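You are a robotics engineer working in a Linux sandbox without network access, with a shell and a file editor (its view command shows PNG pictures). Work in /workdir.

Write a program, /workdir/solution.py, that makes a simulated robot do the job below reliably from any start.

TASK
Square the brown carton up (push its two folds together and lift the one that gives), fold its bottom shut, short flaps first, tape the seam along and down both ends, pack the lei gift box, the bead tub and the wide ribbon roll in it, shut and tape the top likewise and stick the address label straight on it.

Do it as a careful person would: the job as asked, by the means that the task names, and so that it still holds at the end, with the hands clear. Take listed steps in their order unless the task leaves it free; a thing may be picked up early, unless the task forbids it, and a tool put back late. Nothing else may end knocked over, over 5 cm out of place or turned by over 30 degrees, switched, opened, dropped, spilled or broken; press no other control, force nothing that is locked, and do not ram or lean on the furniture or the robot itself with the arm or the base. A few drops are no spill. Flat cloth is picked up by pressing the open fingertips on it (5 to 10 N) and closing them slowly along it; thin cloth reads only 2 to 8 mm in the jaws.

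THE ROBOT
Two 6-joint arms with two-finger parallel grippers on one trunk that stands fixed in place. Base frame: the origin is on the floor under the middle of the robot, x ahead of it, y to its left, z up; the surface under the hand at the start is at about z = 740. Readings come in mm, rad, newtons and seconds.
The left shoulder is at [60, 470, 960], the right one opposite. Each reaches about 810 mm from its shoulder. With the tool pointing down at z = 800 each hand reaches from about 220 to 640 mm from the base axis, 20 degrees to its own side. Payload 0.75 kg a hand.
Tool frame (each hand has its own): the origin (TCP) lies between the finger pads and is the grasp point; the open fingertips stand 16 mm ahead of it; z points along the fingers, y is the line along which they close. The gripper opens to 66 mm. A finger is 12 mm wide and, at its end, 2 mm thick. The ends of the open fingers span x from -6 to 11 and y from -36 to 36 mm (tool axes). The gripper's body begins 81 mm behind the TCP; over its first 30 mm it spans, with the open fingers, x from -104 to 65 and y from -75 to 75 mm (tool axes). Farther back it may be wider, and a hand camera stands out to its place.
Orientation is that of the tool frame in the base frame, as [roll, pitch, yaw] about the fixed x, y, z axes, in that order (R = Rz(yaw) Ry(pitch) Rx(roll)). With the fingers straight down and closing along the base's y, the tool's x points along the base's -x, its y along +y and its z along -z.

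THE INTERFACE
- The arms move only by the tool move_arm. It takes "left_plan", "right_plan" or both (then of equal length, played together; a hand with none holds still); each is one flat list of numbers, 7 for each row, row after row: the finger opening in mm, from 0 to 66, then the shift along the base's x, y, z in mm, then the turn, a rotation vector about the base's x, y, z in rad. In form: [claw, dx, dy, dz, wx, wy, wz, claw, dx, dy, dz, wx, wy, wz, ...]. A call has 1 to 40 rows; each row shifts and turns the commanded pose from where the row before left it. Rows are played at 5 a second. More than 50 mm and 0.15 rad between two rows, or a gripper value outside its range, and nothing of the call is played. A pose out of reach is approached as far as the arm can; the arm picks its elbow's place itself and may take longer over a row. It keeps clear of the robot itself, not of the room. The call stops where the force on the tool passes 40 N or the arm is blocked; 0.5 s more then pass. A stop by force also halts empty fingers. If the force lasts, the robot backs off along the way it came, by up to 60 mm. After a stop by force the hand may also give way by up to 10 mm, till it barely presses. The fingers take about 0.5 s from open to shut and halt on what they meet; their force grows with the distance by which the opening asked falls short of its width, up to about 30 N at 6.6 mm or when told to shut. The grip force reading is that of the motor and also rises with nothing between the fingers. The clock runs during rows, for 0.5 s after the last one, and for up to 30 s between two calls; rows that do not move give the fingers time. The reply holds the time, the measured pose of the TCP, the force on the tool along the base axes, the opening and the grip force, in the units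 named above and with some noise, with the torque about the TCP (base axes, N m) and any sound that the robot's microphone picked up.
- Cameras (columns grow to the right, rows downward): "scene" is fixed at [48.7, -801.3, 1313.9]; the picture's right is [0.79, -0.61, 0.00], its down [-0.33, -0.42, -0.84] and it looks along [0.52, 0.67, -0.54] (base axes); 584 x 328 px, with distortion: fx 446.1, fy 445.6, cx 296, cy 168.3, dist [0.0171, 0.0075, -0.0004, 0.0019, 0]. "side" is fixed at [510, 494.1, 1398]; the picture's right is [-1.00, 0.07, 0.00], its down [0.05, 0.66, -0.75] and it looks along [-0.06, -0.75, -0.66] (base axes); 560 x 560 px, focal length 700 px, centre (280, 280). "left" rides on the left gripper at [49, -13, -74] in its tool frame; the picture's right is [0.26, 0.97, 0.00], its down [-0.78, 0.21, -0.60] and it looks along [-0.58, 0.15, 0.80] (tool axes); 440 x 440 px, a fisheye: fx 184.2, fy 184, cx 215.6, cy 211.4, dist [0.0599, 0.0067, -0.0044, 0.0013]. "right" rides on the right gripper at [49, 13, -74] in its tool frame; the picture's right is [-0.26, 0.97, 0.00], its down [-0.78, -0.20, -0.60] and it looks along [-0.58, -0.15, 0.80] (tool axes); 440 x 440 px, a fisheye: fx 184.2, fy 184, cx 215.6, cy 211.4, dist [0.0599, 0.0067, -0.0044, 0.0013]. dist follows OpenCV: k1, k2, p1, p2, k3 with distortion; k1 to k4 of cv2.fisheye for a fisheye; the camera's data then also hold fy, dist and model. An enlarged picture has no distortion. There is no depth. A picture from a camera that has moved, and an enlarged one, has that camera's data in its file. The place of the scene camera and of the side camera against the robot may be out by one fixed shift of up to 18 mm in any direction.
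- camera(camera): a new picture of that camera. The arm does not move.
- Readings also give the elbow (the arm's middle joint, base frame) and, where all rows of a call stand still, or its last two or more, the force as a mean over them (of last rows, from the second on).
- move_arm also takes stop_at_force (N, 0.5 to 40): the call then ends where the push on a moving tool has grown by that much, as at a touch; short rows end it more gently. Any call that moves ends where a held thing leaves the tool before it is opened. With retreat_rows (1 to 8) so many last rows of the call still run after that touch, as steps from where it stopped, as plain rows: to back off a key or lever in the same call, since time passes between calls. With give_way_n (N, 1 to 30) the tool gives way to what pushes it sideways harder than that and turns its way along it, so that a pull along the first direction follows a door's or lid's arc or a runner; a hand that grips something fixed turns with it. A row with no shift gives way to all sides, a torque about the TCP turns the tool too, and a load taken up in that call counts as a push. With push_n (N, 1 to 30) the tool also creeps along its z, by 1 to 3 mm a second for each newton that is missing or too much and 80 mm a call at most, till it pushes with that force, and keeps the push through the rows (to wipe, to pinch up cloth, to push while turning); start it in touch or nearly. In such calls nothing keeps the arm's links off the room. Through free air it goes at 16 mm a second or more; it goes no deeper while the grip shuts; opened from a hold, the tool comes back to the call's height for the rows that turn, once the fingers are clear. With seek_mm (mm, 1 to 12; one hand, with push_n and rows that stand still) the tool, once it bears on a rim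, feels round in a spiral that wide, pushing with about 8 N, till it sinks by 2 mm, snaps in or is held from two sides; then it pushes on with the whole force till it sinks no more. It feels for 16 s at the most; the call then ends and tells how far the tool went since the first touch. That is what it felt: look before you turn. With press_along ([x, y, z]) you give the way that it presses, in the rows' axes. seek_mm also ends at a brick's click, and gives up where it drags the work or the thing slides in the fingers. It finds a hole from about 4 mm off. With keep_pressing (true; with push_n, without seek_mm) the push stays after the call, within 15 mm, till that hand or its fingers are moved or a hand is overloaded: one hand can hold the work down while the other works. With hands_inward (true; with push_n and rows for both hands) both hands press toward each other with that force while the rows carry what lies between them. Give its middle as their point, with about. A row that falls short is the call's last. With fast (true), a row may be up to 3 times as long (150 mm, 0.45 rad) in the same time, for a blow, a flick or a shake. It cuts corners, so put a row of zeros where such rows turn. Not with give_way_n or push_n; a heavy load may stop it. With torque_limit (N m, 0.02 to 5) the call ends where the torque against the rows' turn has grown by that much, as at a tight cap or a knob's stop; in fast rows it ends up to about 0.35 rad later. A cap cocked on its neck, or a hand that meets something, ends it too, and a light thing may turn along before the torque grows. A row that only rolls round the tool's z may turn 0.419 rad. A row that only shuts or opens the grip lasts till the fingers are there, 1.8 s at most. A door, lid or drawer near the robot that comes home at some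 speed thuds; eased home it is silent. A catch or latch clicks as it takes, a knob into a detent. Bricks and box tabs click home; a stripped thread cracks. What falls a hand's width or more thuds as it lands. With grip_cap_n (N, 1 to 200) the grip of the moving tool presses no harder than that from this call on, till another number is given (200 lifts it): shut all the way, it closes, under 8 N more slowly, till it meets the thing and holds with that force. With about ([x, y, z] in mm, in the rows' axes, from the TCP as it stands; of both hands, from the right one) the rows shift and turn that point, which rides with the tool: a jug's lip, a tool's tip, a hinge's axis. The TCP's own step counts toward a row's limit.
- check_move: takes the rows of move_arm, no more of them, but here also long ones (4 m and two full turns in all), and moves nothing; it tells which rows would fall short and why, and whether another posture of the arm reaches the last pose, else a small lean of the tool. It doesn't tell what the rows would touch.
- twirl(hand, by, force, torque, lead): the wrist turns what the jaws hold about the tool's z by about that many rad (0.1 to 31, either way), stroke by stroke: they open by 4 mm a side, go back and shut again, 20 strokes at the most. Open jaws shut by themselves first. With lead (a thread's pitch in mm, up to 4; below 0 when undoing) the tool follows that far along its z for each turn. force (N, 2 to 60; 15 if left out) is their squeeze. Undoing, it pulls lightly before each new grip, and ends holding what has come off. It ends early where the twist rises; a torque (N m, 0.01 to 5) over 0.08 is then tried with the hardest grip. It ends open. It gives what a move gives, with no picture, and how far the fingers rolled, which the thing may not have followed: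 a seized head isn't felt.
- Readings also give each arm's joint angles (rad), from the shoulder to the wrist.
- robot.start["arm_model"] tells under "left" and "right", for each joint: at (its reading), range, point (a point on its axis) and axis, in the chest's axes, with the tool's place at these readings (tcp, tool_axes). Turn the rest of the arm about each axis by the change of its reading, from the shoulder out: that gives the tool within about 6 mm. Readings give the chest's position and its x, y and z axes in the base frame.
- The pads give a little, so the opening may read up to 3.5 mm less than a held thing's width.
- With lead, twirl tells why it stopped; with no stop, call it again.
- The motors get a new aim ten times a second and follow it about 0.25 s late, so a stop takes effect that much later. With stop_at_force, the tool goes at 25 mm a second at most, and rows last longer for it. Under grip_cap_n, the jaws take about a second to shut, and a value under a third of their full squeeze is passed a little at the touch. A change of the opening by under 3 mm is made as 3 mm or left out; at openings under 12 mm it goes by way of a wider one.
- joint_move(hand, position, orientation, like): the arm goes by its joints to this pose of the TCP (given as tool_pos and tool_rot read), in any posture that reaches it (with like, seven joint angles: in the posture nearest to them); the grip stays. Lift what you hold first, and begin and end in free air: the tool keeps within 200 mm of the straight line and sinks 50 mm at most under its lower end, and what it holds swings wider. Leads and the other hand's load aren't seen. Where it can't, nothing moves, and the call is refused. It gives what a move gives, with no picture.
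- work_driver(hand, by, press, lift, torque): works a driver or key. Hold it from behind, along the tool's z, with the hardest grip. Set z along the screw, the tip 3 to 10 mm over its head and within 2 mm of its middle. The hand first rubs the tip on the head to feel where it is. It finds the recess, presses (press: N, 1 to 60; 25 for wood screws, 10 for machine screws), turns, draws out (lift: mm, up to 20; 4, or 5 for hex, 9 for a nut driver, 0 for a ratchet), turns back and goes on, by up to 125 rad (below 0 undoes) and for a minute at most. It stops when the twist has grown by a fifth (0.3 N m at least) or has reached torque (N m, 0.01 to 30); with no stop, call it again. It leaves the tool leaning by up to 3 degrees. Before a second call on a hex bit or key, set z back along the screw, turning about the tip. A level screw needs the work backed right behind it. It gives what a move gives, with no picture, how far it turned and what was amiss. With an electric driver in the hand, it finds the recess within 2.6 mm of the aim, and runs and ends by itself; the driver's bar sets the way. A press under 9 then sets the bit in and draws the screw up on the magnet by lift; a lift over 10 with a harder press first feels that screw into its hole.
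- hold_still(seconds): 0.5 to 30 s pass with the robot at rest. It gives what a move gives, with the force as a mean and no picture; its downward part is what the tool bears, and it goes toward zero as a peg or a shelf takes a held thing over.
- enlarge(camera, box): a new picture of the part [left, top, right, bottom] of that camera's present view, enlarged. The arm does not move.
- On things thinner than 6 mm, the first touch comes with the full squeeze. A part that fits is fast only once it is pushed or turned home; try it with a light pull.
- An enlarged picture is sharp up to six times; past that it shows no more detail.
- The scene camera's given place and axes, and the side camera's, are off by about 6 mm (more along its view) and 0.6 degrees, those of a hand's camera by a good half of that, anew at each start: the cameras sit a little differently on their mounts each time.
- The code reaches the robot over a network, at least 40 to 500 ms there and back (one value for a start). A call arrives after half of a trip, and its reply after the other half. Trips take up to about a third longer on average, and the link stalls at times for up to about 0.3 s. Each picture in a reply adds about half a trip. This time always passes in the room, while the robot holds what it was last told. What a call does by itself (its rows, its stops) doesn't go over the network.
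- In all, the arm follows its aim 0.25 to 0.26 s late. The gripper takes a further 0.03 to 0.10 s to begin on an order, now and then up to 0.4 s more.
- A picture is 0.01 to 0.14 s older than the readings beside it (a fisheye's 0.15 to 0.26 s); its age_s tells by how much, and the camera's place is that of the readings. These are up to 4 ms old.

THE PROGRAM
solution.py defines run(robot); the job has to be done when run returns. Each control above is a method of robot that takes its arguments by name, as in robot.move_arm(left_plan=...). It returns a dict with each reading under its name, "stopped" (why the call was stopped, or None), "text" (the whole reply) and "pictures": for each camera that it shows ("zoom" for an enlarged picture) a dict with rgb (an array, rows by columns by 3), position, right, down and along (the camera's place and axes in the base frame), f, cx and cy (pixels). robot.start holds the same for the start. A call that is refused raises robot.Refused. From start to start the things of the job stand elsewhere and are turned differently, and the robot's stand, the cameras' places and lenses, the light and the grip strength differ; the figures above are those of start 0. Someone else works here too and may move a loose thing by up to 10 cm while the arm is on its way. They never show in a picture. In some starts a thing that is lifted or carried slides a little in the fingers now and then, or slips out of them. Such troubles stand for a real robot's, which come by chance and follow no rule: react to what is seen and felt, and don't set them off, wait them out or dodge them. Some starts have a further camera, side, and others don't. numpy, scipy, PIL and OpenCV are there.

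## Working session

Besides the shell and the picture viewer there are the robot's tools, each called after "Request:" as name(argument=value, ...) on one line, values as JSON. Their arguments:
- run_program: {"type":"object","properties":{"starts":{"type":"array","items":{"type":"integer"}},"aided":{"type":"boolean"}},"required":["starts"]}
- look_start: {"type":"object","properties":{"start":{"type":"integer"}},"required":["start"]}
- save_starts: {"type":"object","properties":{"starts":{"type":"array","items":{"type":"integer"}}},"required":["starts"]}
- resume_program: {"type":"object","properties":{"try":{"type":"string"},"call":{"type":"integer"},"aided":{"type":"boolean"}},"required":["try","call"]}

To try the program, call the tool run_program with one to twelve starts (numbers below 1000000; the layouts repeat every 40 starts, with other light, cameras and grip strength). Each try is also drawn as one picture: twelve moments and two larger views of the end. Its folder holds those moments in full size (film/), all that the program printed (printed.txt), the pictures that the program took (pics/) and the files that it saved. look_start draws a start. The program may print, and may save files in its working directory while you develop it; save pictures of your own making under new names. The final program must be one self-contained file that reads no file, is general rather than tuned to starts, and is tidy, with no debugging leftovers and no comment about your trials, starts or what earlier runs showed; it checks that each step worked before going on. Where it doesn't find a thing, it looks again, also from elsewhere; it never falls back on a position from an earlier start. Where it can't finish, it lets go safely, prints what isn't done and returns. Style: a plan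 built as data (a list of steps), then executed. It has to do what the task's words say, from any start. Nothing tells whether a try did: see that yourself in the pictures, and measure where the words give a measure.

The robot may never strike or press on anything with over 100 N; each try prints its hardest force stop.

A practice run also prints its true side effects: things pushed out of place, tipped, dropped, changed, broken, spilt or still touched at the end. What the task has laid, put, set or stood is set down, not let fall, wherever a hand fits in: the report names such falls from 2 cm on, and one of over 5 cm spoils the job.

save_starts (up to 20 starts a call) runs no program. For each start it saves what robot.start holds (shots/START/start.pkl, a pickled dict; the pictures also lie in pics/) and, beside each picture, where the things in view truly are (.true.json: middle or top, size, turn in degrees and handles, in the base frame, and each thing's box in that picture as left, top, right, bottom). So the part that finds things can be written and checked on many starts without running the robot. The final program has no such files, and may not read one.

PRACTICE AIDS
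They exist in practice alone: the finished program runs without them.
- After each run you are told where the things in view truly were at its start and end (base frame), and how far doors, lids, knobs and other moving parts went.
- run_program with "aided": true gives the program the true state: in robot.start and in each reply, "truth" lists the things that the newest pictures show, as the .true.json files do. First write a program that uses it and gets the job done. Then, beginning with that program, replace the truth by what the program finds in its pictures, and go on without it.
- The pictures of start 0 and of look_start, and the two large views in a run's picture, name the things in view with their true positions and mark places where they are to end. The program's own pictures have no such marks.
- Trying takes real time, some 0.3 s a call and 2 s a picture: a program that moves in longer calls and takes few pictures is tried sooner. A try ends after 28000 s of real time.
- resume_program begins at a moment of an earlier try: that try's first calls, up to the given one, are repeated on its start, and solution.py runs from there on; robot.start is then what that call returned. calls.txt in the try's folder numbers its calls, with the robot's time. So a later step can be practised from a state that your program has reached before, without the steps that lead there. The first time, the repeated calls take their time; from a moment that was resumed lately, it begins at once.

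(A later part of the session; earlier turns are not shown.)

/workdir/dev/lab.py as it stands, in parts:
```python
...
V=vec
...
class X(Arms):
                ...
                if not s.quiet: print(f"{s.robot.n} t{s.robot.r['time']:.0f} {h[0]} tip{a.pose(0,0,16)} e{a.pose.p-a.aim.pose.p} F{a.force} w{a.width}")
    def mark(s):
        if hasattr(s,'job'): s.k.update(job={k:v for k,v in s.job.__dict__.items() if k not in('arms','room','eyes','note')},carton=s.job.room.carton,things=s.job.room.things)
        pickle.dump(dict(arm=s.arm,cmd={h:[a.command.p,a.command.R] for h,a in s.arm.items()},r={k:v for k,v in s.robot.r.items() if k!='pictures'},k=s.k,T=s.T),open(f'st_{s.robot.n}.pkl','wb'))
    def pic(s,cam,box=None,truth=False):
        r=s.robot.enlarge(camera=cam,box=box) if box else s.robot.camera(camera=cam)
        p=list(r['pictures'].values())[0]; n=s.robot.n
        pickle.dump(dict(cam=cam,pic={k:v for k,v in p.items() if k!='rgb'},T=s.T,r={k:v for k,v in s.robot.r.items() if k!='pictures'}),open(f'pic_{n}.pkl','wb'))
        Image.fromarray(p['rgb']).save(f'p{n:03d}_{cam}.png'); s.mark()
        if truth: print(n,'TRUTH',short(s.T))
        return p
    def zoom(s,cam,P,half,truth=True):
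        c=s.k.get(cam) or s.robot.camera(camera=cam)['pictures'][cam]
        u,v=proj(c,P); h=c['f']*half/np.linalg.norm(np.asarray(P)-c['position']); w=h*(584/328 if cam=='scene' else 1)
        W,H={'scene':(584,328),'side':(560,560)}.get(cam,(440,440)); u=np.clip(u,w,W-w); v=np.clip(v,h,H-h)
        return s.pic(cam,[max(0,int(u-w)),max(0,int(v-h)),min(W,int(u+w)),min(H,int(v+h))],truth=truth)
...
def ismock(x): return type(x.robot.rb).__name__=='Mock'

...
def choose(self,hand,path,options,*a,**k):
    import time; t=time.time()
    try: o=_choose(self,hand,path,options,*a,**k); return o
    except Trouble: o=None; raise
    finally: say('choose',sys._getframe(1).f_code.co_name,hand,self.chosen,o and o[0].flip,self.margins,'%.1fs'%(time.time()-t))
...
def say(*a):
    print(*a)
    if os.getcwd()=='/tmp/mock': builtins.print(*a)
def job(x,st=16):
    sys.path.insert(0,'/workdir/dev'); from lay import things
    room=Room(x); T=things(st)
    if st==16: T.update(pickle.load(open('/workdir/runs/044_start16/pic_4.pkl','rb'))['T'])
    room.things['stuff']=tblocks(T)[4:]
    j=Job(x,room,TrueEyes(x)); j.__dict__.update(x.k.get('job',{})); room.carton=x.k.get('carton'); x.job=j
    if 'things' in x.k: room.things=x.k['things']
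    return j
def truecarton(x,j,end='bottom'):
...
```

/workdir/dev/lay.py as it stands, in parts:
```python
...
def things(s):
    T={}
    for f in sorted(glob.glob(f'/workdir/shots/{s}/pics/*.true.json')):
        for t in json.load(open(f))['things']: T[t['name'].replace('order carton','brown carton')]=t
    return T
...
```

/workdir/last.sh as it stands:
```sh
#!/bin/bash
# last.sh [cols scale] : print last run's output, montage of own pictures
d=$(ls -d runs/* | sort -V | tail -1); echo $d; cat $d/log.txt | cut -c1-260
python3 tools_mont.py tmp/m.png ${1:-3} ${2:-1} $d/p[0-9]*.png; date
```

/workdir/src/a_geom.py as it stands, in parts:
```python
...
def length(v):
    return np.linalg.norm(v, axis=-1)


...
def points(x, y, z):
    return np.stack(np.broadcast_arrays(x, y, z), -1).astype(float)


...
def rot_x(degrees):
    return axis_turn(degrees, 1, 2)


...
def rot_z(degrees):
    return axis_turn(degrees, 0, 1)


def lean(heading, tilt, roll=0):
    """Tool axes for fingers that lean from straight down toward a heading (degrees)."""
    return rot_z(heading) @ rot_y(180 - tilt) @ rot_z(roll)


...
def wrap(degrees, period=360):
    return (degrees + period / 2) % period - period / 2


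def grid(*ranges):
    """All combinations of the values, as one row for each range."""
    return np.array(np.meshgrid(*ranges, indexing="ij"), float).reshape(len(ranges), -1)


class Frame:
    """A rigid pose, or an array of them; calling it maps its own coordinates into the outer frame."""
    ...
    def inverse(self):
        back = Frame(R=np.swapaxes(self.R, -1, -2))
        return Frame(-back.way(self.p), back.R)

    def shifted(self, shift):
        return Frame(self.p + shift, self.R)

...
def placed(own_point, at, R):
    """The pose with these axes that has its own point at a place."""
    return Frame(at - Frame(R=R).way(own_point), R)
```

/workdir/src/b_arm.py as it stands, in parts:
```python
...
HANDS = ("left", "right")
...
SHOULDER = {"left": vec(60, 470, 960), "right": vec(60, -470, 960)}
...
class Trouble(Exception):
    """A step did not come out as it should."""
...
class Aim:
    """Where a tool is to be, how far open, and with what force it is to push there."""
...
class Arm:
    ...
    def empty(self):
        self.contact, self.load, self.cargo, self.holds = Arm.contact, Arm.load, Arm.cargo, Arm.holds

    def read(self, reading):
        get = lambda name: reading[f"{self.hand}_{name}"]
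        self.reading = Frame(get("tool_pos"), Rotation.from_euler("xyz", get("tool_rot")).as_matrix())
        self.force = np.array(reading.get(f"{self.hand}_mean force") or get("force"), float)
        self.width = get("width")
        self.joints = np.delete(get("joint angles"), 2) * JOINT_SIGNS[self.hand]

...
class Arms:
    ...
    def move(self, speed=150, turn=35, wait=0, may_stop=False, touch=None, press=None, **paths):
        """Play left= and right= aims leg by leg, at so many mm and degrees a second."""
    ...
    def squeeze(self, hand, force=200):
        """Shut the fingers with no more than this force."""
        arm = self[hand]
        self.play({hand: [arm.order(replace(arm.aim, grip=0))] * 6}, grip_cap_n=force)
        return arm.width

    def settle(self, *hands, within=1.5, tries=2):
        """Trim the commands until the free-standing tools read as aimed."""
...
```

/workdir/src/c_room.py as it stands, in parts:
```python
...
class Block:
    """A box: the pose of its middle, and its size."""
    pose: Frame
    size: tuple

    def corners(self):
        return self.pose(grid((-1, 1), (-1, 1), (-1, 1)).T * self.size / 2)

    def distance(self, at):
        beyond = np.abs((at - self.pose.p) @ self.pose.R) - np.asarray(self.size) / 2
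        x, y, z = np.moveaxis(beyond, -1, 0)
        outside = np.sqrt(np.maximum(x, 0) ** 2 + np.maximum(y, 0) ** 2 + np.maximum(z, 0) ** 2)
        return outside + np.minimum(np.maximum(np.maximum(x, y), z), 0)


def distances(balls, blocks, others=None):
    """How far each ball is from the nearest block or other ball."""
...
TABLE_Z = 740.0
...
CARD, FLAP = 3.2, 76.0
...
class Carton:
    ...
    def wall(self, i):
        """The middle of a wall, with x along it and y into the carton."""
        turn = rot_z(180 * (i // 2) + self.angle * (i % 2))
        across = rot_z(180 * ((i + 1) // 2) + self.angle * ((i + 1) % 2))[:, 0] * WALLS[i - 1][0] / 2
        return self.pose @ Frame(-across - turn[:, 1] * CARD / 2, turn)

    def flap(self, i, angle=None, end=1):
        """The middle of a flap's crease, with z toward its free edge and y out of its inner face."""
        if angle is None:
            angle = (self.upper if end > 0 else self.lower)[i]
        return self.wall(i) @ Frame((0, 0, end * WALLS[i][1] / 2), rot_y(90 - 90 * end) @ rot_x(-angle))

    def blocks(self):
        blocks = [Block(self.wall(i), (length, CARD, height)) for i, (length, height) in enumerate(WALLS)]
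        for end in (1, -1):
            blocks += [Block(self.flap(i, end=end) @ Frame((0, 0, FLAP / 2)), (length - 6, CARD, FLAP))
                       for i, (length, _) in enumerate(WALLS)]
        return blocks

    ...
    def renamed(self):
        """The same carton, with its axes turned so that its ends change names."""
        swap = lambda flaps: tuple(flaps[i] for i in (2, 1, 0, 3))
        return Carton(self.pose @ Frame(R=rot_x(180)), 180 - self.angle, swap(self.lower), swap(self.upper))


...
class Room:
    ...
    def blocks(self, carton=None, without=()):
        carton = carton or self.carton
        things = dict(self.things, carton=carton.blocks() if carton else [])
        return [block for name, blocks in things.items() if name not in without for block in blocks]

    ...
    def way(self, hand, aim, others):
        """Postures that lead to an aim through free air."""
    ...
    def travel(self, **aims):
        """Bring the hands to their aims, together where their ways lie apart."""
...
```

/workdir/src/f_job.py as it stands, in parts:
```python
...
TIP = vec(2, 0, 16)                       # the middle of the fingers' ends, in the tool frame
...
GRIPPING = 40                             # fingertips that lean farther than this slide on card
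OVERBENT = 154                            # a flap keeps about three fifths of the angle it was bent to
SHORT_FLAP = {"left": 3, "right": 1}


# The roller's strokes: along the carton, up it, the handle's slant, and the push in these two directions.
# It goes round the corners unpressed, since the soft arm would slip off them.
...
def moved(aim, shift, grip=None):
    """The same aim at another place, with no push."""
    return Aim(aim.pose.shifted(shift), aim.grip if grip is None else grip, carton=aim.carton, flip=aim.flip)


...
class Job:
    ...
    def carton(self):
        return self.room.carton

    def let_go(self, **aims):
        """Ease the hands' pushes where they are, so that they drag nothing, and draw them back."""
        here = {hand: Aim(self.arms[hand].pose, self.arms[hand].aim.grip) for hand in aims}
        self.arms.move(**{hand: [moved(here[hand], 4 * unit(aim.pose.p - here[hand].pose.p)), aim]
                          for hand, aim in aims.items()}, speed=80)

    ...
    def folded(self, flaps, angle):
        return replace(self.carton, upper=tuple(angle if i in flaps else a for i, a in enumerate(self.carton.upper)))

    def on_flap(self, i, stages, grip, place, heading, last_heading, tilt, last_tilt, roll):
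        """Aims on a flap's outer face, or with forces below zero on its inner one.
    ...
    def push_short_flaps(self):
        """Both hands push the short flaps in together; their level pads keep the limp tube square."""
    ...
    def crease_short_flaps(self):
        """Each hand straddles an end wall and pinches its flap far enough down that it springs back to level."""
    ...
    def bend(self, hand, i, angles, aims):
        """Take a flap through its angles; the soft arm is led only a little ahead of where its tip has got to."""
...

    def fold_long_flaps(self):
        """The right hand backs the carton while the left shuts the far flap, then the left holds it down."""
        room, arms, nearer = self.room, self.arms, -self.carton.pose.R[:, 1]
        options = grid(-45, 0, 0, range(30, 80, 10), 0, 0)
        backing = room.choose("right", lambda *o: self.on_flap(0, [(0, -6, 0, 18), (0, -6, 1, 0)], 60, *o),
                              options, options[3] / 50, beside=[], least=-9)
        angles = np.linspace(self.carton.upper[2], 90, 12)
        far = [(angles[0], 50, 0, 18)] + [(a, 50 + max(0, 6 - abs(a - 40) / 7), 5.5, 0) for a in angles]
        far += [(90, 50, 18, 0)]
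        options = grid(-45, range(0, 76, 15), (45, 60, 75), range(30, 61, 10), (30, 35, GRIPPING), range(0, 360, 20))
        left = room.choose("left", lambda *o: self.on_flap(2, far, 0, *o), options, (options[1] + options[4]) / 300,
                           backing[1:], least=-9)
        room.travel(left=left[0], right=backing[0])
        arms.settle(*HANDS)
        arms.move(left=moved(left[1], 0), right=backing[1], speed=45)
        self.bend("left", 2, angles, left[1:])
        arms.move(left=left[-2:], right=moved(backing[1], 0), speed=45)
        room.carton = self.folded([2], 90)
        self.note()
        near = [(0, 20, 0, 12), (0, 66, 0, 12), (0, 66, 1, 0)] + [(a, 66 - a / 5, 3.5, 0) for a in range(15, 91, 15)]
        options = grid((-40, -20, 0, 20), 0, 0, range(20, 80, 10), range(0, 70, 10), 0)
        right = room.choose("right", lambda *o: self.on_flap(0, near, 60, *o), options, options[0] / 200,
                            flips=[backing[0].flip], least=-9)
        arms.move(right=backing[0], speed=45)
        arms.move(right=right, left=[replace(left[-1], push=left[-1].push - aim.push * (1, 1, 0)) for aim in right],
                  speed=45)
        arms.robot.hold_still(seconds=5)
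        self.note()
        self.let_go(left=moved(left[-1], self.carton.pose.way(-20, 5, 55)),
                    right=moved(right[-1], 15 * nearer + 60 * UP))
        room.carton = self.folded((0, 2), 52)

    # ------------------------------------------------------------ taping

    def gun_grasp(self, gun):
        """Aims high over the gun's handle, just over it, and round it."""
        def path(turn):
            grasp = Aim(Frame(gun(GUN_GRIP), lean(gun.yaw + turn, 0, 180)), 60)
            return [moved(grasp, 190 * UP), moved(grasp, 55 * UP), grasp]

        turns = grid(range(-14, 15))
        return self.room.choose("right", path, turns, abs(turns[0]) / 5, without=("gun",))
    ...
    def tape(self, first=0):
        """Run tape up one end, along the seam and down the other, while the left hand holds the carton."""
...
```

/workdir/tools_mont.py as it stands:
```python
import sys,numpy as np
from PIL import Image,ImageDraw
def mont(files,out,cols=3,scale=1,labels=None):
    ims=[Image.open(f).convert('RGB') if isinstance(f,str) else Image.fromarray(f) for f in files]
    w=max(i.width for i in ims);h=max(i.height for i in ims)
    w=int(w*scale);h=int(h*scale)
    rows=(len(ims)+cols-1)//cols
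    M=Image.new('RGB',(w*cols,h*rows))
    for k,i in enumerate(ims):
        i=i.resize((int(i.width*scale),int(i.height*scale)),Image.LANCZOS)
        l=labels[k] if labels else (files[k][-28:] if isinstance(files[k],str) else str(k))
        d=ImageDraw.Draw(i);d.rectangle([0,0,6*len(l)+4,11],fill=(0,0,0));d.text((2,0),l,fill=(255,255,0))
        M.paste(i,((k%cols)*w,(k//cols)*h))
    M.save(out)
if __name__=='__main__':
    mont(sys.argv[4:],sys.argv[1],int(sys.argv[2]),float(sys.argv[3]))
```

View /workdir/tmp/m.png

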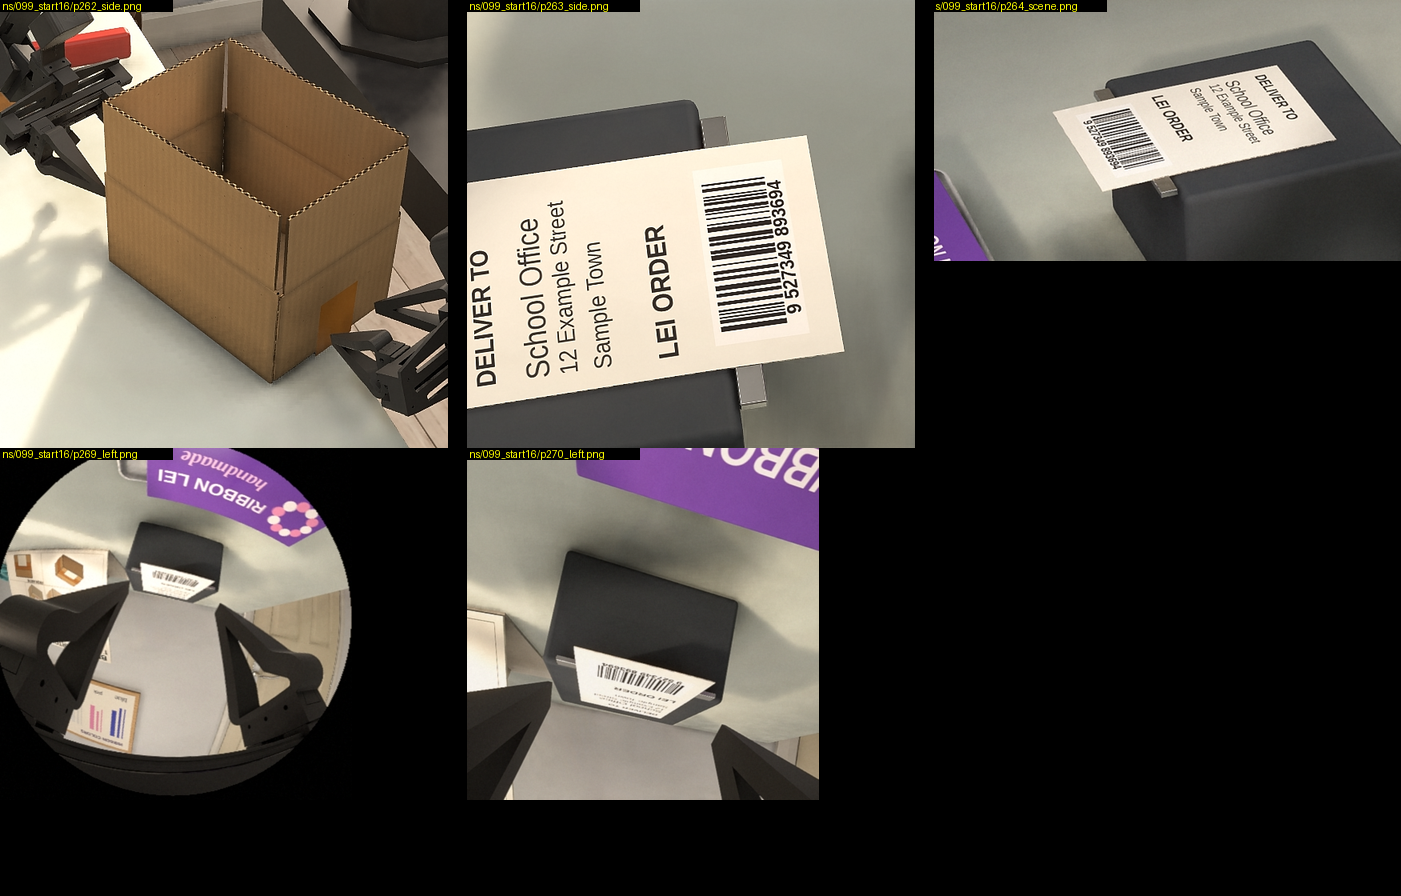

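```bash
cd /workdir; python3 - <<'E'
import re
s=open('src/c_room.py').read()
s=s.replace('''    """A box: the pose of its middle, and its size."""
    pose: Frame
    size: tuple
''','''    """A box or an upright drum: the pose of its middle, and its size."""
    pose: Frame
    size: tuple
    round: bool = False
''')
s=s.replace('''        beyond = np.abs((at - self.pose.p) @ self.pose.R) - np.asarray(self.size) / 2
        x, y, z = np.moveaxis(beyond, -1, 0)
''','''        own = (at - self.pose.p) @ self.pose.R
        x, y, z = np.moveaxis(np.abs(own) - np.asarray(self.size) / 2, -1, 0)
        if self.round:
            x, y = length(own[..., :2]) - self.size[0] / 2, -np.inf
''')
open('src/c_room.py','w').write(s)
s=open('src/f_job.py').read()
s=s.replace('''SHORT_FLAP = {"left": 3, "right": 1}
''','''SHORT_FLAP = {"left": 3, "right": 1}
# Where the goods go in the carton: all in its middle, where the short flaps pass them when they are creased.
PACKED = {"gift box": vec(0, 0, -29.5), "ribbon roll": vec(0, 31, 9.5), "bead tub": vec(0, -29, 12.5)}
''')
s=s.replace('''    def fold_long_flaps(self):''','''    def pinch_near_flap(self, carton, x, tilt, roll):
        """The aim that has the right hand's fingers round the upright near flap."""
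        return Aim(placed(TIP, carton.flap(0, 0)(x, 0, 28), lean(carton.pose.yaw + 180, tilt, roll)), 36, carton=carton)

    def open_far_flap(self):
        """Bend the far flap out, so that a hand fits into the carton."""
        room, arms = self.room, self.arms

        def path(*option):
            aim = self.pinch_near_flap(self.carton, *option)
            return [moved(aim, 70 * UP), aim]

        options = grid(-10, (15, 20, 25), (0, 180))
        over, pinch = room.choose("right", path, options, beside=[], least=-9)
        angles = np.linspace(0, -88, 12)
        stages = [(0, 100, 0, 14), (0, 56, 0, 14)] + [(a, 56, -4.5, 0) for a in angles]
        options = grid((-50, -35, -20), range(-90, -14, 15), range(-90, -14, 15), (20, 30, 40, 50), (20, 30, GRIPPING),
                       range(0, 360, 30))
        left = room.choose("left", lambda *o: self.on_flap(2, stages, 0, *o), options,
                           abs(options[1] - options[2]) / 200 - options[0] / 200, [pinch], least=-9)
        room.travel(left=left[0], right=over)
        arms.settle(*HANDS)
        arms.move(left=left[1], right=pinch, speed=70)
        arms.squeeze("right", 15)
        arms.move(left=moved(left[2], 0), right=replace(pinch, grip=0, push=self.carton.pose.way(0, -2, -5)), speed=45)
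        self.bend("left", 2, angles, left[2:])
        arms.move(left=left[-1], wait=25)
        self.note()
        arms.move(left=moved(left[-1], 0), right=moved(pinch, 0, 0))
        self.let_go(left=moved(left[-1], self.carton.pose.way(-10, -25, 95)))
        arms.move(right=[pinch, pinch, pinch, over])
        room.carton = self.folded([2], -52)

    def fold_long_flaps(self):''')
s=s.replace('''    # ------------------------------------------------------------ taping
''','''    # ------------------------------------------------------------ packing

    def holding(self, item, at, heading, tilt, offset, roll):
        """Aims over and round an item that stands at a place, with its length along a heading."""
        grasp = placed(vec(2, 0, 6), points(offset, 0, item.size[2] / 2 - 12), lean(0, tilt, roll))
        aim = Aim(Frame(at, rot_z(heading)) @ grasp, 66)
        return [moved(aim, 60 * UP), aim]

    def plan_transfer(self, hand, name, item, goal, tilts, offsets):
        """The heading, tilt, offset and roll with which a hand can take an item and set it at a goal."""
        def path(heading, *hold):
            return self.holding(item, item.pose.p, heading, *hold) + self.holding(item, goal.p, goal.yaw, *hold)

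        options = grid(item.pose.yaw + np.arange(0, 360, 15 if item.round else 180), tilts, offsets, (0, 180))
        self.room.choose(hand, path, options, abs(options[1]) / 200 + abs(options[2]) / 100, beside=[],
                         without=(name,), least=-6)
        return self.room.chosen

    def transfer(self, hand, name, goal, plan, height):
        """Take an item and let it down from a height to where goal() says."""
        room, arms, arm, (heading, *hold) = self.room, self.arms, self.arms[hand], plan
        item = room.things[name][0]
        room.travel(**{hand: replace(self.holding(item, item.pose.p, heading, *hold)[0], flip=1)})
        item = self.eyes.find_item(name, hand)
        heading += 0 if item.round else wrap(item.pose.yaw - heading, 180)
        over, grasp = self.holding(item, item.pose.p, heading, *hold)
        arms.move(**{hand: moved(grasp, 30 * UP)}, speed=80)
        arms.settle(hand)
        arms.move(**{hand: grasp}, speed=50)
        if abs(arms.squeeze(hand, 8) - item.size[1]) > 6:
            raise Trouble(f"the {name} is not in the fingers")
        in_hand, reach = grasp.pose.inverse() @ item.pose, (item.size[0] - item.size[1]) / 2
        arm.cargo, arm.holds = np.array([(*in_hand(x, 0, 0), 28) for x in (-reach, 0, reach)]), item.size[1]
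        del room.things[name]
        arms.move(**{hand: moved(over, 0, 0)}, speed=80)
        self.note()
        room.travel(**{hand: moved(self.holding(item, goal().p, goal().yaw, *hold)[1], height * UP, 0)})
        pose = goal()
        place = self.holding(item, pose.p, pose.yaw, *hold)[1]
        arms.move(**{hand: moved(place, (height - 12) * UP, 0)}, speed=80)
        arms.settle(hand)
        arms.move(**{hand: moved(place, 12 * UP, 0)}, speed=80)
        arms.settle(hand)
        arms.move(**{hand: moved(place, 0, 0)}, speed=30)
        self.note()
        arm.empty()
        arms.move(**{hand: [place] * 4 + [moved(place, height * UP)]})
        room.things[name] = [replace(item, pose=pose)]

    def in_carton(self, name):
        return self.carton.pose @ Frame(PACKED[name], rot_z(90))

    def plan_packing(self, name, item):
        return self.plan_transfer("right", name, item, self.in_carton(name), range(-24, 17, 4),
                                  0 if item.round else (0, 10, 20))

    def ferry(self, name):
        """Where the right hand cannot take an item, the left sets it down where both reach."""
        item = self.room.things[name][0]
        try:
            return self.plan_packing(name, item)
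        except Trouble:
            pass
        x, y, yaw = grid(range(300, 461, 20), range(-80, 101, 20), -60 if item.round else range(-180, -29, 15))
        spots = Frame(points(x, y, TABLE_Z + item.size[2] / 2), rot_z(yaw))
        reach = (item.size[0] - item.size[1]) / 2
        balls = np.stack([np.c_[spots(along, 0, 0), np.full(len(x), 30)] for along in (-reach, 0, reach)])
        free = distances(balls, self.room.blocks(without=(name, "table"))).min(0)
        far = np.max([length(spots.p - shoulder) for shoulder in SHOULDER.values()], 0)
        merit = np.minimum(free, 60) - far - abs(yaw + 90) / 3
        for i in [i for i in np.argsort(-merit) if free[i] > 14][:40]:
            spot = Frame(spots.p[i], spots.R[i])
            try:
                self.plan_packing(name, replace(item, pose=spot))
                plan = self.plan_transfer("left", name, item, spot, range(0, 31, 10), 0)
            except Trouble:
                continue
            self.park("right")
            return self.transfer("left", name, lambda: spot, plan, 60)
        raise Trouble(f"there is no free place to pass the {name} on")

    def pack(self, name):
        plan = self.plan_packing(name, self.room.things[name][0])
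        self.park("left")
        self.transfer("right", name, lambda: self.in_carton(name), plan, 172 - PACKED[name][2])

    def park(self, hand):
        side = np.sign(SHOULDER[hand][1])
        self.room.travel(**{hand: Aim(Frame((370, side * 330, 1000), lean(-side * 25, 0)), 66)})

    # ------------------------------------------------------------ taping
''')
open('src/f_job.py','w').write(s)
s=open('dev/lab.py').read()
s+='''
    def find_item(s,name,cam):
        x=s.x; old=x.job.room.things[name][0]
        if ismock(x): return old
        x.pic(cam); t=x.T[NAMES[name]]; return replace(old,pose=Frame(t['centre'],rot_z(t['yaw'])))
NAMES={'gift box':'lei gift box','bead tub':'bead tub','ribbon roll':'wide ribbon roll','tray':'order tray','feeder':'label feeder','label':'address label'}
def named(j,st=16):
    from lay import things
    T=things(st); j.room.things.pop('stuff',None)
    for n,m in NAMES.items(): t=T[m]; j.room.things[n]=[Block(Frame(t['centre'],rot_z(t['yaw'])),t['size'],n in('bead tub','ribbon roll'))]
def items(x): return ' '.join(f"{n[:4]}{[int(v) for v in x.T[m]['centre']]}y{x.T[m]['yaw']:.0f}t{x.T[m]['tilt']}" for n,m in NAMES.items() if m in x.T and n not in('tray','feeder'))
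'''
open('dev/lab.py','w').write(s)
E
cat > solution.py <<'E'
import sys; sys.path.insert(0,'/workdir/dev')
from lab import *
@guarded
def run(robot):
    x=X(robot,('099_start16',262)); L=x['left']; R=x['right']; x.quiet=True
    j=job(x); named(j); k=j.carton; k=replace(k,pose=Frame(k.pose.p,rot_z(-3)@k.pose.R)); j.room.carton=replace(k,pose=k.pose.shifted(V(417,-186,792.1)-k.wall(0).p)).renamed()
    say(j.carton.pose.p,j.carton.pose.yaw,j.carton.upper,j.carton.lower)
    def note(a=0,b=None):
        if a is None: say('  ',np.array(b)); return
        x.zoom('side',(380,-100,820),260); say(items(x),L.width,R.width)
    j.note=note
    j.open_far_flap(); note(); truecarton(x,j,'top')
    for n in PACKED:
        j.ferry(n); j.pack(n)
    note()
E
python3 dev/mock.py 16 2>&1 | tail -50
```

```text
[ 346.  -214.7  792.1] -68.0 (0, 0, 0, 0) (90, 93.1, 90.3, 90)
choose open_far_flap right [-10.  15. 180.] 1 [250.2  34.   47.2  19.3] 0.0s
choose open_far_flap left [-50. -75. -90.  40.  40.  90.] 1 [22.4 21.7 12.6  2.4] 1.2s
   [-23.7  55. ]
   [-48.1  55.5]
   [-73.1  56. ]
   [-90.   56.1]
gift[495, 193, 763]y-97t0 bead[427, 246, 767]y-99t0 ribb[414, 165, 764]y-109t0 labe[626, 151, 815]y-99t0 0.0 0.0
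gift[495, 193, 763]y-97t0 bead[427, 246, 767]y-99t0 ribb[414, 165, 764]y-109t0 labe[626, 151, 815]y-99t0 0.0 36.0
choose plan_transfer right [83. 16.  0.  0.] None [-146.5    3.9  -10.9  -25.3] 0.0s
choose plan_transfer right [45. 12. 20.  0.] 1 [88.4 11.  21.7  0. ] 0.0s
choose plan_transfer left [-97.   0.   0.   0.] 1 [67.7 43.9 18.7 14.5] 0.0s
Traceback (most recent call last):
  File "/workdir/dev/mock.py", line 49, in <module>
    runpy.run_path('/workdir/solution.py')['run'](Mock()); print('mock ok')
    ~~~~~~~~~~~~~~~~~~~~~~~~~~~~~~~~~~~~~~~~~~~~~^^^^^^^^
  File "/workdir/dev/lab.py", line 72, in run
    try: f(robot)
         ~^^^^^^^
  File "/workdir/solution.py", line 14, in run
    j.ferry(n); j.pack(n)
    ~~~~~~~^^^
  File "/workdir/src/f_job.py", line 323, in ferry
    return self.transfer("left", name, lambda: spot, plan, 60)
           ~~~~~~~~~~~~~^^^^^^^^^^^^^^^^^^^^^^^^^^^^^^^^^^^^^^
  File "/workdir/src/f_job.py", line 275, in transfer
    raise Trouble(f"the {name} is not in the fingers")
b_arm.Trouble: the gift box is not in the fingers
```

```bash
cd /workdir; sed -i 's/without=(name,), least=-6)/without=(name,), least=-6, flips=[1])/; s/replace(self.holding(item, item.pose.p, heading, \*hold)\[0\], flip=1)/self.holding(item, item.pose.p, heading, *hold)[0]/' src/f_job.py
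sed -i 's/^    def mark(s):/    def squeeze(s,h,f=200): w=Arms.squeeze(s,h,f); return 50 if ismock(s) else w\n    def mark(s):/' dev/lab.py; python3 dev/mock.py 16 2>&1 | grep -v ^gift | tail -30
```

```text
[ 346.  -214.7  792.1] -68.0 (0, 0, 0, 0) (90, 93.1, 90.3, 90)
choose open_far_flap right [-10.  15. 180.] 1 [250.2  34.   47.2  19.3] 0.0s
choose open_far_flap left [-50. -75. -90.  40.  40.  90.] 1 [22.4 21.7 12.6  2.4] 1.1s
   [-23.7  55. ]
   [-48.1  55.5]
   [-73.1  56. ]
   [-90.   56.1]
choose plan_transfer right [83. 16.  0.  0.] None [-146.5    3.9  -10.9  -25.3] 0.0s
choose plan_transfer right [45. 12. 20.  0.] 1 [88.4 11.  21.7  0. ] 0.0s
choose plan_transfer left [-97.   0.   0.   0.] 1 [67.7 43.9 18.7 14.5] 0.0s
choose plan_transfer right [45. 12. 20.  0.] 1 [88.4 11.  21.7  0. ] 0.0s
choose plan_transfer right [56. 16.  0.  0.] None [-75.3  13.3 -10.7   3.6] 0.0s
choose plan_transfer right [45.  4.  0.  0.] 1 [79.7 29.3 20.9 13.4] 0.0s
choose plan_transfer left [-109.   20.    0.    0.] 1 [137.3  13.1  29.   14.7] 0.0s
choose plan_transfer right [45.  4.  0.  0.] 1 [79.7 29.3 20.9 13.4] 0.0s
choose plan_transfer right [-69. -24.   0. 180.] None [-154.5   58.4  -11.     0.3] 0.0s
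choose plan_transfer right [-30. -24.   0. 180.] 1 [67.3 50.   6.6  7. ] 0.1s
choose plan_transfer left [-99.  20.   0.   0.] 1 [136.5  13.9  29.7  14.7] 0.0s
choose plan_transfer right [-30. -24.   0. 180.] 1 [67.3 50.   6.6  7. ] 0.1s
mock ok
```

Request:
resume_program(try="099_start16", call=262, aided=true)

```text
start 16: the program ran to its end; ended at 732 s after 81 calls; force stops 0; side effects: order ribbon was dropped, not set down; wide ribbon roll was let fall 68 cm into its place; picture: runs/104_start16/film.png
truly, at the start (base frame, mm): brown carton middle [479.0, -87.0, 742.0], turned -92.0 degrees; lei gift box middle [495.0, 193.0, 763.0], turned -97.0 degrees; brown carton inside top [434.0, -86.0, 818.0], turned -92.0 degrees; bead tub middle [427.0, 246.0, 767.0], turned -99.0 degrees; wide ribbon roll middle [414.0, 165.0, 764.0], turned -109.0 degrees; address label middle [626.0, 151.0, 815.0], turned -99.0 degrees; order tray middle [455.0, 199.0, 746.0], turned -99.0 degrees; brown carton front bottom flap middle [390.0, -84.0, 742.0], turned to 0.0 degrees (shut 90.0, open 0.0); brown carton back bottom flap middle [386.0, -234.0, 751.0], turned to 0.0 degrees (shut 90.0, open 0.0); brown carton left bottom flap middle [395.0, -49.0, 748.0], turned to 0.0 degrees (shut 90.0, open 0.0); brown carton right bottom flap middle [388.0, -269.0, 744.0], turned to -0.0 degrees (shut 90.0, open 0.0); brown carton back wall middle [474.0, -237.0, 751.0], turned to 178.0 degrees (shut 90.0, open 0.0); brown carton left wall middle [480.0, -52.0, 748.0], turned to 2.0 degrees (shut 90.0, open 0.0); brown carton right wall middle [473.0, -272.0, 744.0], turned to 2.0 degrees (shut 90.0, open 0.0); label feeder middle [651.0, 146.0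, 777.0], turned -99.0 degrees; brown carton left top flap middle [565.0, -54.0, 748.0], turned to 0.0 degrees (shut 90.0, open 0.0)
truly, at the end (base frame, mm): brown carton middle [414.0, -191.0, 792.0], turned -69.0 degrees; lei gift box middle [343.0, -217.0, 763.0], turned -158.0 degrees; bead tub middle [427.0, 246.0, 767.0], turned -99.0 degrees; wide ribbon roll middle [178.0, 5.0, 66.0], turned -93.0 degrees; address label middle [626.0, 151.0, 815.0], turned -99.0 degrees; brown carton left wall middle [303.0, -117.0, 792.0], turned to 87.5 degrees (shut 90.0, open 0.0); brown carton left top flap middle [303.0, -118.0, 877.0], turned to 1.3 degrees (shut 90.0, open 0.0); brown carton left bottom flap middle [318.0, -152.0, 746.0], turned to 90.0 degrees (shut 90.0, open 0.0); brown carton front top flap middle [442.0, -180.0, 867.0], turned to -51.4 degrees (shut 90.0, open 0.0); brown carton front bottom flap middle [378.0, -205.0, 742.0], turned to 90.2 degrees (shut 90.0, open 0.0); brown carton back bottom flap middle [309.0, -238.0, 742.0], turned to 90.3 degrees (shut 90.0, open 0.0); brown carton back wall middle [273.0, -252.0, 792.0], turned to 92.5 degrees (shut 90.0, open 0.0); brown carton back top flap middle [273.0, -252.0, 881.0], turned to -0.2 degrees (shut 90.0, open 0.0); order tray middle [455.0, 199.0, 746.0], turned -99.0 degrees; brown carton right bottom flap middle [369.0, -291.0, 746.0], turned to 90.1 degrees (shut 90.0, open 0.0); brown carton right wall middle [384.0, -326.0, 792.0], turned to 87.5 degrees (shut 90.0, open 0.0)
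truly, parts that move: brown carton front bottom flap turns from 90 (shut) to 0 (open) degrees: 0 at the start, 0 to 90.2 on the way, 90.2 at the end; brown carton back bottom flap turns from 90 (shut) to 0 (open) degrees: 0 at the start, 0 to 90.3 on the way, 90.3 at the end; brown carton left bottom flap turns from 90 (shut) to 0 (open) degrees: 0 at the start, 0 to 90.1 on the way, 90 at the end; brown carton right bottom flap turns from 90 (shut) to 0 (open) degrees: -0 at the start, -0 to 90.7 on the way, 90.1 at the end; brown carton back wall turns from 90 (shut) to 0 (open) degrees: 178 at the start, 92.4 to 178 on the way, 92.5 at the end; brown carton left wall turns from 90 (shut) to 0 (open) degrees: 2 at the start, 2 to 87.6 on the way, 87.5 at the end; brown carton right wall turns from 90 (shut) to 0 (open) degrees: 2 at the start, 2 to 87.6 on the way, 87.5 at the end; brown carton left top flap turns from 90 (shut) to 0 (open) degrees: 0 at the start, 0 to 1.3 on the way, 1.3 at the end
```

```bash
cd /workdir; ./last.sh 5 0.6
```

```text
runs/104_start16
[ 346.  -214.7  792.1] -68.0 (0, 0, 0, 0) (90, 93.1, 90.3, 90)
choose open_far_flap right [-10.  15. 180.] 1 [250.2  34.   47.2  19.3] 0.0s
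choose open_far_flap left [-50. -75. -90.  40.  40.  90.] 1 [22.4 21.7 12.6  2.4] 1.2s
   [-2.8 50.9]
   [-4.1 45.7]
   [-13.8  45.1]
   [-22.4  48.5]
   [-20.6  43.5]
   [-22.8  41.7]
   [-54.9  55.8]
   [-86.1  53.5]
283 TRUTH Bb=90.3 Bf=90.2 Bl=90 Br=90.2 Tf=-89.6 wl=87.5 wr=87.5 carton[411, -190, 793] y-68 t90
gift[495, 193, 763]y-97t0 bead[427, 246, 767]y-99t0 ribb[414, 165, 764]y-109t0 labe[626, 151, 815]y-99t0 0.0 2.7
287 TRUTH Bb=90.3 Bf=90.2 Bl=90 Br=90.1 Tf=-51.4 wl=87.5 wr=87.5 carton[414, -191, 792] y-69 t90
gift[495, 193, 763]y-97t0 bead[427, 246, 767]y-99t0 ribb[414, 165, 764]y-109t0 labe[626, 151, 815]y-99t0 0.0 35.7
  carton [ 342.5 -218.5  792. ] -69.0 [-0.2, 1.1, -51.4, 1.3]
choose plan_transfer right [83. 16.  0.  0.] None [-146.5    3.6  -10.9  -25.3] 0.0s
choose plan_transfer right [45. 12. 20.  0.] 1 [88.4 10.5 21.7  0. ] 0.0s
choose plan_transfer left [-97.   0.   0.   0.] 1 [67.7 43.9 18.7 14.5] 0.0s
297 TRUTH Bb=90.3 Bf=90.2 Br=90.1 Tf=-51.4 wr=87.5 carton[414, -191, 792] y-69 t90
gift[492, 194, 823]y-98t0 bead[427, 246, 767]y-99t0 ribb[414, 165, 764]y-109t0 labe[626, 151, 815]y-99t0 51.0 65.7
303 TRUTH Bb=90.3 Bf=90.2 Bl=90 Br=90.1 Tf=-51.4 wl=87.5 wr=87.5 carton[414, -191, 792] y-69 t90
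gift[301, 0, 759]y-135t0 bead[427, 246, 767]y-99t0 ribb[414, 165, 764]y-109t0 labe[626, 151, 815]y-99t0 51.0 65.7
choose plan_transfer right [45. 12. 20.  0.] 1 [88.4 10.5 21.7  0. ] 0.0s
313 TRUTH Bb=90.3 Bl=90 Br=90.1 Tf=-51.4 wl=87.5 wr=87.5 carton[414, -191, 792] y-69 t90
gift[300, 1, 816]y-134t0 bead[427, 246, 767]y-99t0 ribb[414, 165, 764]y-109t0 labe[626, 151, 815]y-99t0 65.9 51.0
322 TRUTH Bb=90.3 Bl=90 Br=90.1 Tf=-51.4 wl=87.5 wr=87.5 carton[414, -191, 792] y-69 t90
gift[342, -217, 766]y-158t1 bead[427, 246, 767]y-99t0 ribb[414, 165, 764]y-109t0 labe[626, 151, 815]y-99t0 65.9 51.0
choose plan_transfer right [56. 16.  0.  0.] None [-75.3  12.9 -10.7   4.1] 0.0s
choose plan_transfer right [45.  4.  0.  0.] 1 [79.7 28.8 20.9 12.7] 0.0s
choose plan_transfer left [-109.   20.    0.    0.] 1 [137.3  13.1  29.   19. ] 0.0s
331 TRUTH Bb=90.3 Br=90.1 Tf=-51.4 wl=87.5 wr=87.5 carton[414, -191, 792] y-69 t90
gift[343, -217, 763]y-158t0 bead[427, 246, 767]y-99t0 ribb[410, 166, 823]y-109t0 labe[626, 151, 815]y-99t0 51.0 65.9
339 TRUTH Bb=90.3 Bl=90 Br=90.1 Tf=-51.4 wl=87.5 wr=87.5 carton[414, -191, 792] y-69 t90
gift[343, -217, 763]y-158t0 bead[427, 246, 767]y-99t0 ribb[295, -1, 761]y-60t0 labe[626, 151, 815]y-99t0 51.0 65.9
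choose plan_transfer right [45.  4.  0.  0.] 1 [79.7 28.8 20.9 12.7] 0.0s
ENDED a place is out of the right arm's reach
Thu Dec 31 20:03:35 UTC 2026
```

View /workdir/tmp/m.png

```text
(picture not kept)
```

```bash
cd /workdir
python3 - <<'E'
s=open('src/f_job.py').read()
s=s.replace("[(a, 56, -4.5, 0) for a in angles]","[(a, 60, -6, 0) for a in angles]").replace("(0, 56, 0, 14)]","(0, 60, 0, 14)]")
s=s.replace('''        free = distances(balls, self.room.blocks(without=(name, "table"))).min(0)
''','''        free = np.minimum(distances(balls, self.room.blocks(without=(name, "table"))),
                          self.room.edge.inverse()(balls[..., :3])[..., 0] - 30).min(0)
''')
s=s.replace('''        angles = np.linspace(self.carton.upper[2], 90, 12)
        far = [(angles[0], 50, 0, 18)] + [(a, 50 + max(0, 6 - abs(a - 40) / 7), 5.5, 0) for a in angles]
        far += [(90, 50, 18, 0)]
''','''        angles, out = np.linspace(max(self.carton.upper[2], 0), 90, 12), min(self.carton.upper[2], 0)
        _, away, high = rot_x(out)[:, 2] * FLAP
        far = [(angles[0], min(50, high - 14), 0, away + 18), (angles[0], 50, out / -15, 0)]
        far += [(a, 50 + max(0, 6 - abs(a - 40) / 7), 5.5, 0) for a in angles] + [(90, 50, 18, 0)]
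''')
s=s.replace('''        arms.move(left=moved(left[1], 0), right=backing[1], speed=45)
        self.bend("left", 2, angles, left[1:])''','''        arms.move(left=left[:2], right=backing[1], speed=45)
        self.bend("left", 2, angles, left[2:])''')
open('src/f_job.py','w').write(s)
E
cat > solution.py <<'E'
import sys; sys.path.insert(0,'/workdir/dev')
from lab import *
@guarded
def run(robot):
    x=X(robot,('104_start16',326)); L=x['left']; R=x['right']; x.quiet=True
    j=job(x); j.room.edge=Frame((296,0,740))
    def note(a=0,b=None):
        if b is not None: say('  ',a,np.array(b)); return
        x.zoom('side',(360,-180,820),200); say(items(x),L.width,R.width)
    j.note=note; Job.look=lambda s:note()
    for n in list(PACKED)[1:]:
        j.ferry(n); j.pack(n)
    note(); truecarton(x,j,'top')
    for n in PACKED: del j.room.things[n]
    j.push_short_flaps(); note(); truecarton(x,j,'top')
    j.crease_short_flaps(); note(); truecarton(x,j,'top')
    j.fold_long_flaps(); note(); truecarton(x,j,'top')
    if ismock(x): j.tape()
E
python3 dev/mock.py 16 2>&1 | grep -v -e ^gift -e '^   ' | tail -30
```

```text
choose plan_transfer right [56. 16.  0.  0.] None [-75.3  12.9 -10.7   4.1] 0.0s
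choose plan_transfer right [60.  4.  0.  0.] 1 [39.8 28.8 12.6 12.7] 0.0s
choose plan_transfer left [-109.   20.    0.    0.] 1 [96.7 19.6 22.7  4.8] 0.0s
choose plan_transfer right [60.  4.  0.  0.] 1 [39.8 28.8 12.6 12.7] 0.0s
choose plan_transfer right [-69. -24.   0. 180.] None [-154.5   57.7  -11.     0.1] 0.0s
choose plan_transfer right [-60.  -4.   0. 180.] 1 [32.  33.9 11.4  1.5] 0.1s
choose plan_transfer left [21. 20.  0.  0.] 1 [95.9 19.3 23.4  8.9] 0.0s
choose plan_transfer right [-60.  -4.   0. 180.] 1 [32.  33.9 11.4  1.5] 0.1s
choose push_short_flaps left [ 0.  0.  0. 86. 72.  0.] -1 [122.   11.6  20.4   6.2] 0.0s
choose push_short_flaps right [ 0.  0.  0. 86. 64.  0.] 1 [183.5  65.3  17.4  11.9] 0.0s
choose crease_short_flaps left [24. 90.] 1 [39.5 29.5 15.4  5. ] 0.0s
choose crease_short_flaps right [ 24. -90.] 1 [225.5  33.5  17.8   5. ] 0.0s
choose fold_long_flaps right [-45.   0.   0.  40.   0.   0.] 1 [373.   15.2  25.8  12.4] 0.0s
choose fold_long_flaps left [-45.  75.  75.  60.  40. 280.] 1 [26.9  9.8 11.2 -1.3] 0.4s
choose fold_long_flaps right [-40.   0.   0.  50.  50.   0.] 1 [360.   18.7  22.9  16.8] 0.1s
choose gun_grasp right [0.] 1 [133.6  28.6  11.8  38. ] 0.0s
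choose press_top left [-45.   0.   0.  40.   0.] 1 [26.2 18.1 15.  21.7] 0.1s
choose press_top left [-85.  58. -30.  40. 220.] 1 [37.8 32.7 16.  -0.7] 1.4s
Traceback (most recent call last):
  File "/workdir/dev/mock.py", line 49, in <module>
  File "/workdir/dev/lab.py", line 73, in run
  File "/workdir/solution.py", line 18, in run
  File "/workdir/src/f_job.py", line 436, in tape
  File "/workdir/src/f_job.py", line 395, in roll
  File "/workdir/src/b_arm.py", line 173, in move
  File "/workdir/src/b_arm.py", line 126, in order
b_arm.Trouble: a place is out of the right arm's reach
```

Request:
resume_program(try="104_start16", call=326, aided=true)

```text
start 16: the program ran to its end; ended at 923 s after 112 calls; force stops 0; side effects: none; picture: runs/105_start16/film.png
truly, at the start (base frame, mm): brown carton middle [479.0, -87.0, 742.0], turned -92.0 degrees; lei gift box middle [495.0, 193.0, 763.0], turned -97.0 degrees; brown carton inside top [434.0, -86.0, 818.0], turned -92.0 degrees; bead tub middle [427.0, 246.0, 767.0], turned -99.0 degrees; wide ribbon roll middle [414.0, 165.0, 764.0], turned -109.0 degrees; address label middle [626.0, 151.0, 815.0], turned -99.0 degrees; order tray middle [455.0, 199.0, 746.0], turned -99.0 degrees; brown carton front bottom flap middle [390.0, -84.0, 742.0], turned to 0.0 degrees (shut 90.0, open 0.0); brown carton back bottom flap middle [386.0, -234.0, 751.0], turned to 0.0 degrees (shut 90.0, open 0.0); brown carton left bottom flap middle [395.0, -49.0, 748.0], turned to 0.0 degrees (shut 90.0, open 0.0); brown carton right bottom flap middle [388.0, -269.0, 744.0], turned to -0.0 degrees (shut 90.0, open 0.0); brown carton back wall middle [474.0, -237.0, 751.0], turned to 178.0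 degrees (shut 90.0, open 0.0); brown carton left wall middle [480.0, -52.0, 748.0], turned to 2.0 degrees (shut 90.0, open 0.0); brown carton right wall middle [473.0, -272.0, 744.0], turned to 2.0 degrees (shut 90.0, open 0.0); label feeder middle [651.0, 146.0, 777.0], turned -99.0 degrees; brown carton left top flap middle [565.0, -54.0, 748.0], turned to 0.0 degrees (shut 90.0, open 0.0)
truly, at the end (base frame, mm): brown carton middle [404.0, -186.0, 792.0], turned -69.0 degrees; lei gift box middle [333.0, -213.0, 763.0], turned -158.0 degrees; bead tub middle [301.0, -226.0, 805.0], turned -98.0 degrees; wide ribbon roll middle [359.0, -202.0, 802.0], turned -100.0 degrees; address label middle [626.0, 151.0, 815.0], turned -99.0 degrees; brown carton back top flap middle [292.0, -237.0, 866.0], turned to 52.4 degrees (shut 90.0, open 0.0); brown carton front top flap middle [376.0, -197.0, 866.0], turned to 53.3 degrees (shut 90.0, open 0.0); brown carton left top flap middle [309.0, -148.0, 839.0], turned to 90.5 degrees (shut 90.0, open 0.0); brown carton back wall middle [264.0, -248.0, 792.0], turned to 92.5 degrees (shut 90.0, open 0.0); brown carton left wall middle [293.0, -113.0, 792.0], turned to 87.5 degrees (shut 90.0, open 0.0); brown carton right top flap middle [360.0, -286.0, 838.0], turned to 91.6 degrees (shut 90.0, open 0.0); brown carton left bottom flap middle [309.0, -148.0, 746.0], turned to 89.9 degrees (shut 90.0, open 0.0); brown carton back bottom flap middle [299.0, -234.0, 742.0], turned to 90.2 degrees (shut 90.0, open 0.0); brown carton front bottom flap middle [369.0, -200.0, 742.0], turned to 90.2 degrees (shut 90.0, open 0.0); brown carton right wall middle [375.0, -321.0, 792.0], turned to 87.5 degrees (shut 90.0, open 0.0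); order tray middle [455.0, 199.0, 746.0], turned -99.0 degrees
truly, parts that move: brown carton front bottom flap turns from 90 (shut) to 0 (open) degrees: 0 at the start, 0 to 90.2 on the way, 90.2 at the end; brown carton back bottom flap turns from 90 (shut) to 0 (open) degrees: 0 at the start, 0 to 90.3 on the way, 90.2 at the end; brown carton left bottom flap turns from 90 (shut) to 0 (open) degrees: 0 at the start, 0 to 90.1 on the way, 89.9 at the end; brown carton right bottom flap turns from 90 (shut) to 0 (open) degrees: -0 at the start, -0 to 90.7 on the way, 90 at the end; brown carton back wall turns from 90 (shut) to 0 (open) degrees: 178 at the start, 92.4 to 178 on the way, 92.5 at the end; brown carton left wall turns from 90 (shut) to 0 (open) degrees: 2 at the start, 2 to 87.6 on the way, 87.5 at the end; brown carton right wall turns from 90 (shut) to 0 (open) degrees: 2 at the start, 2 to 87.6 on the way, 87.5 at the end; brown carton left top flap turns from 90 (shut) to 0 (open) degrees: 0 at the start, 0 to 153.2 on the way, 90.5 at the end
```

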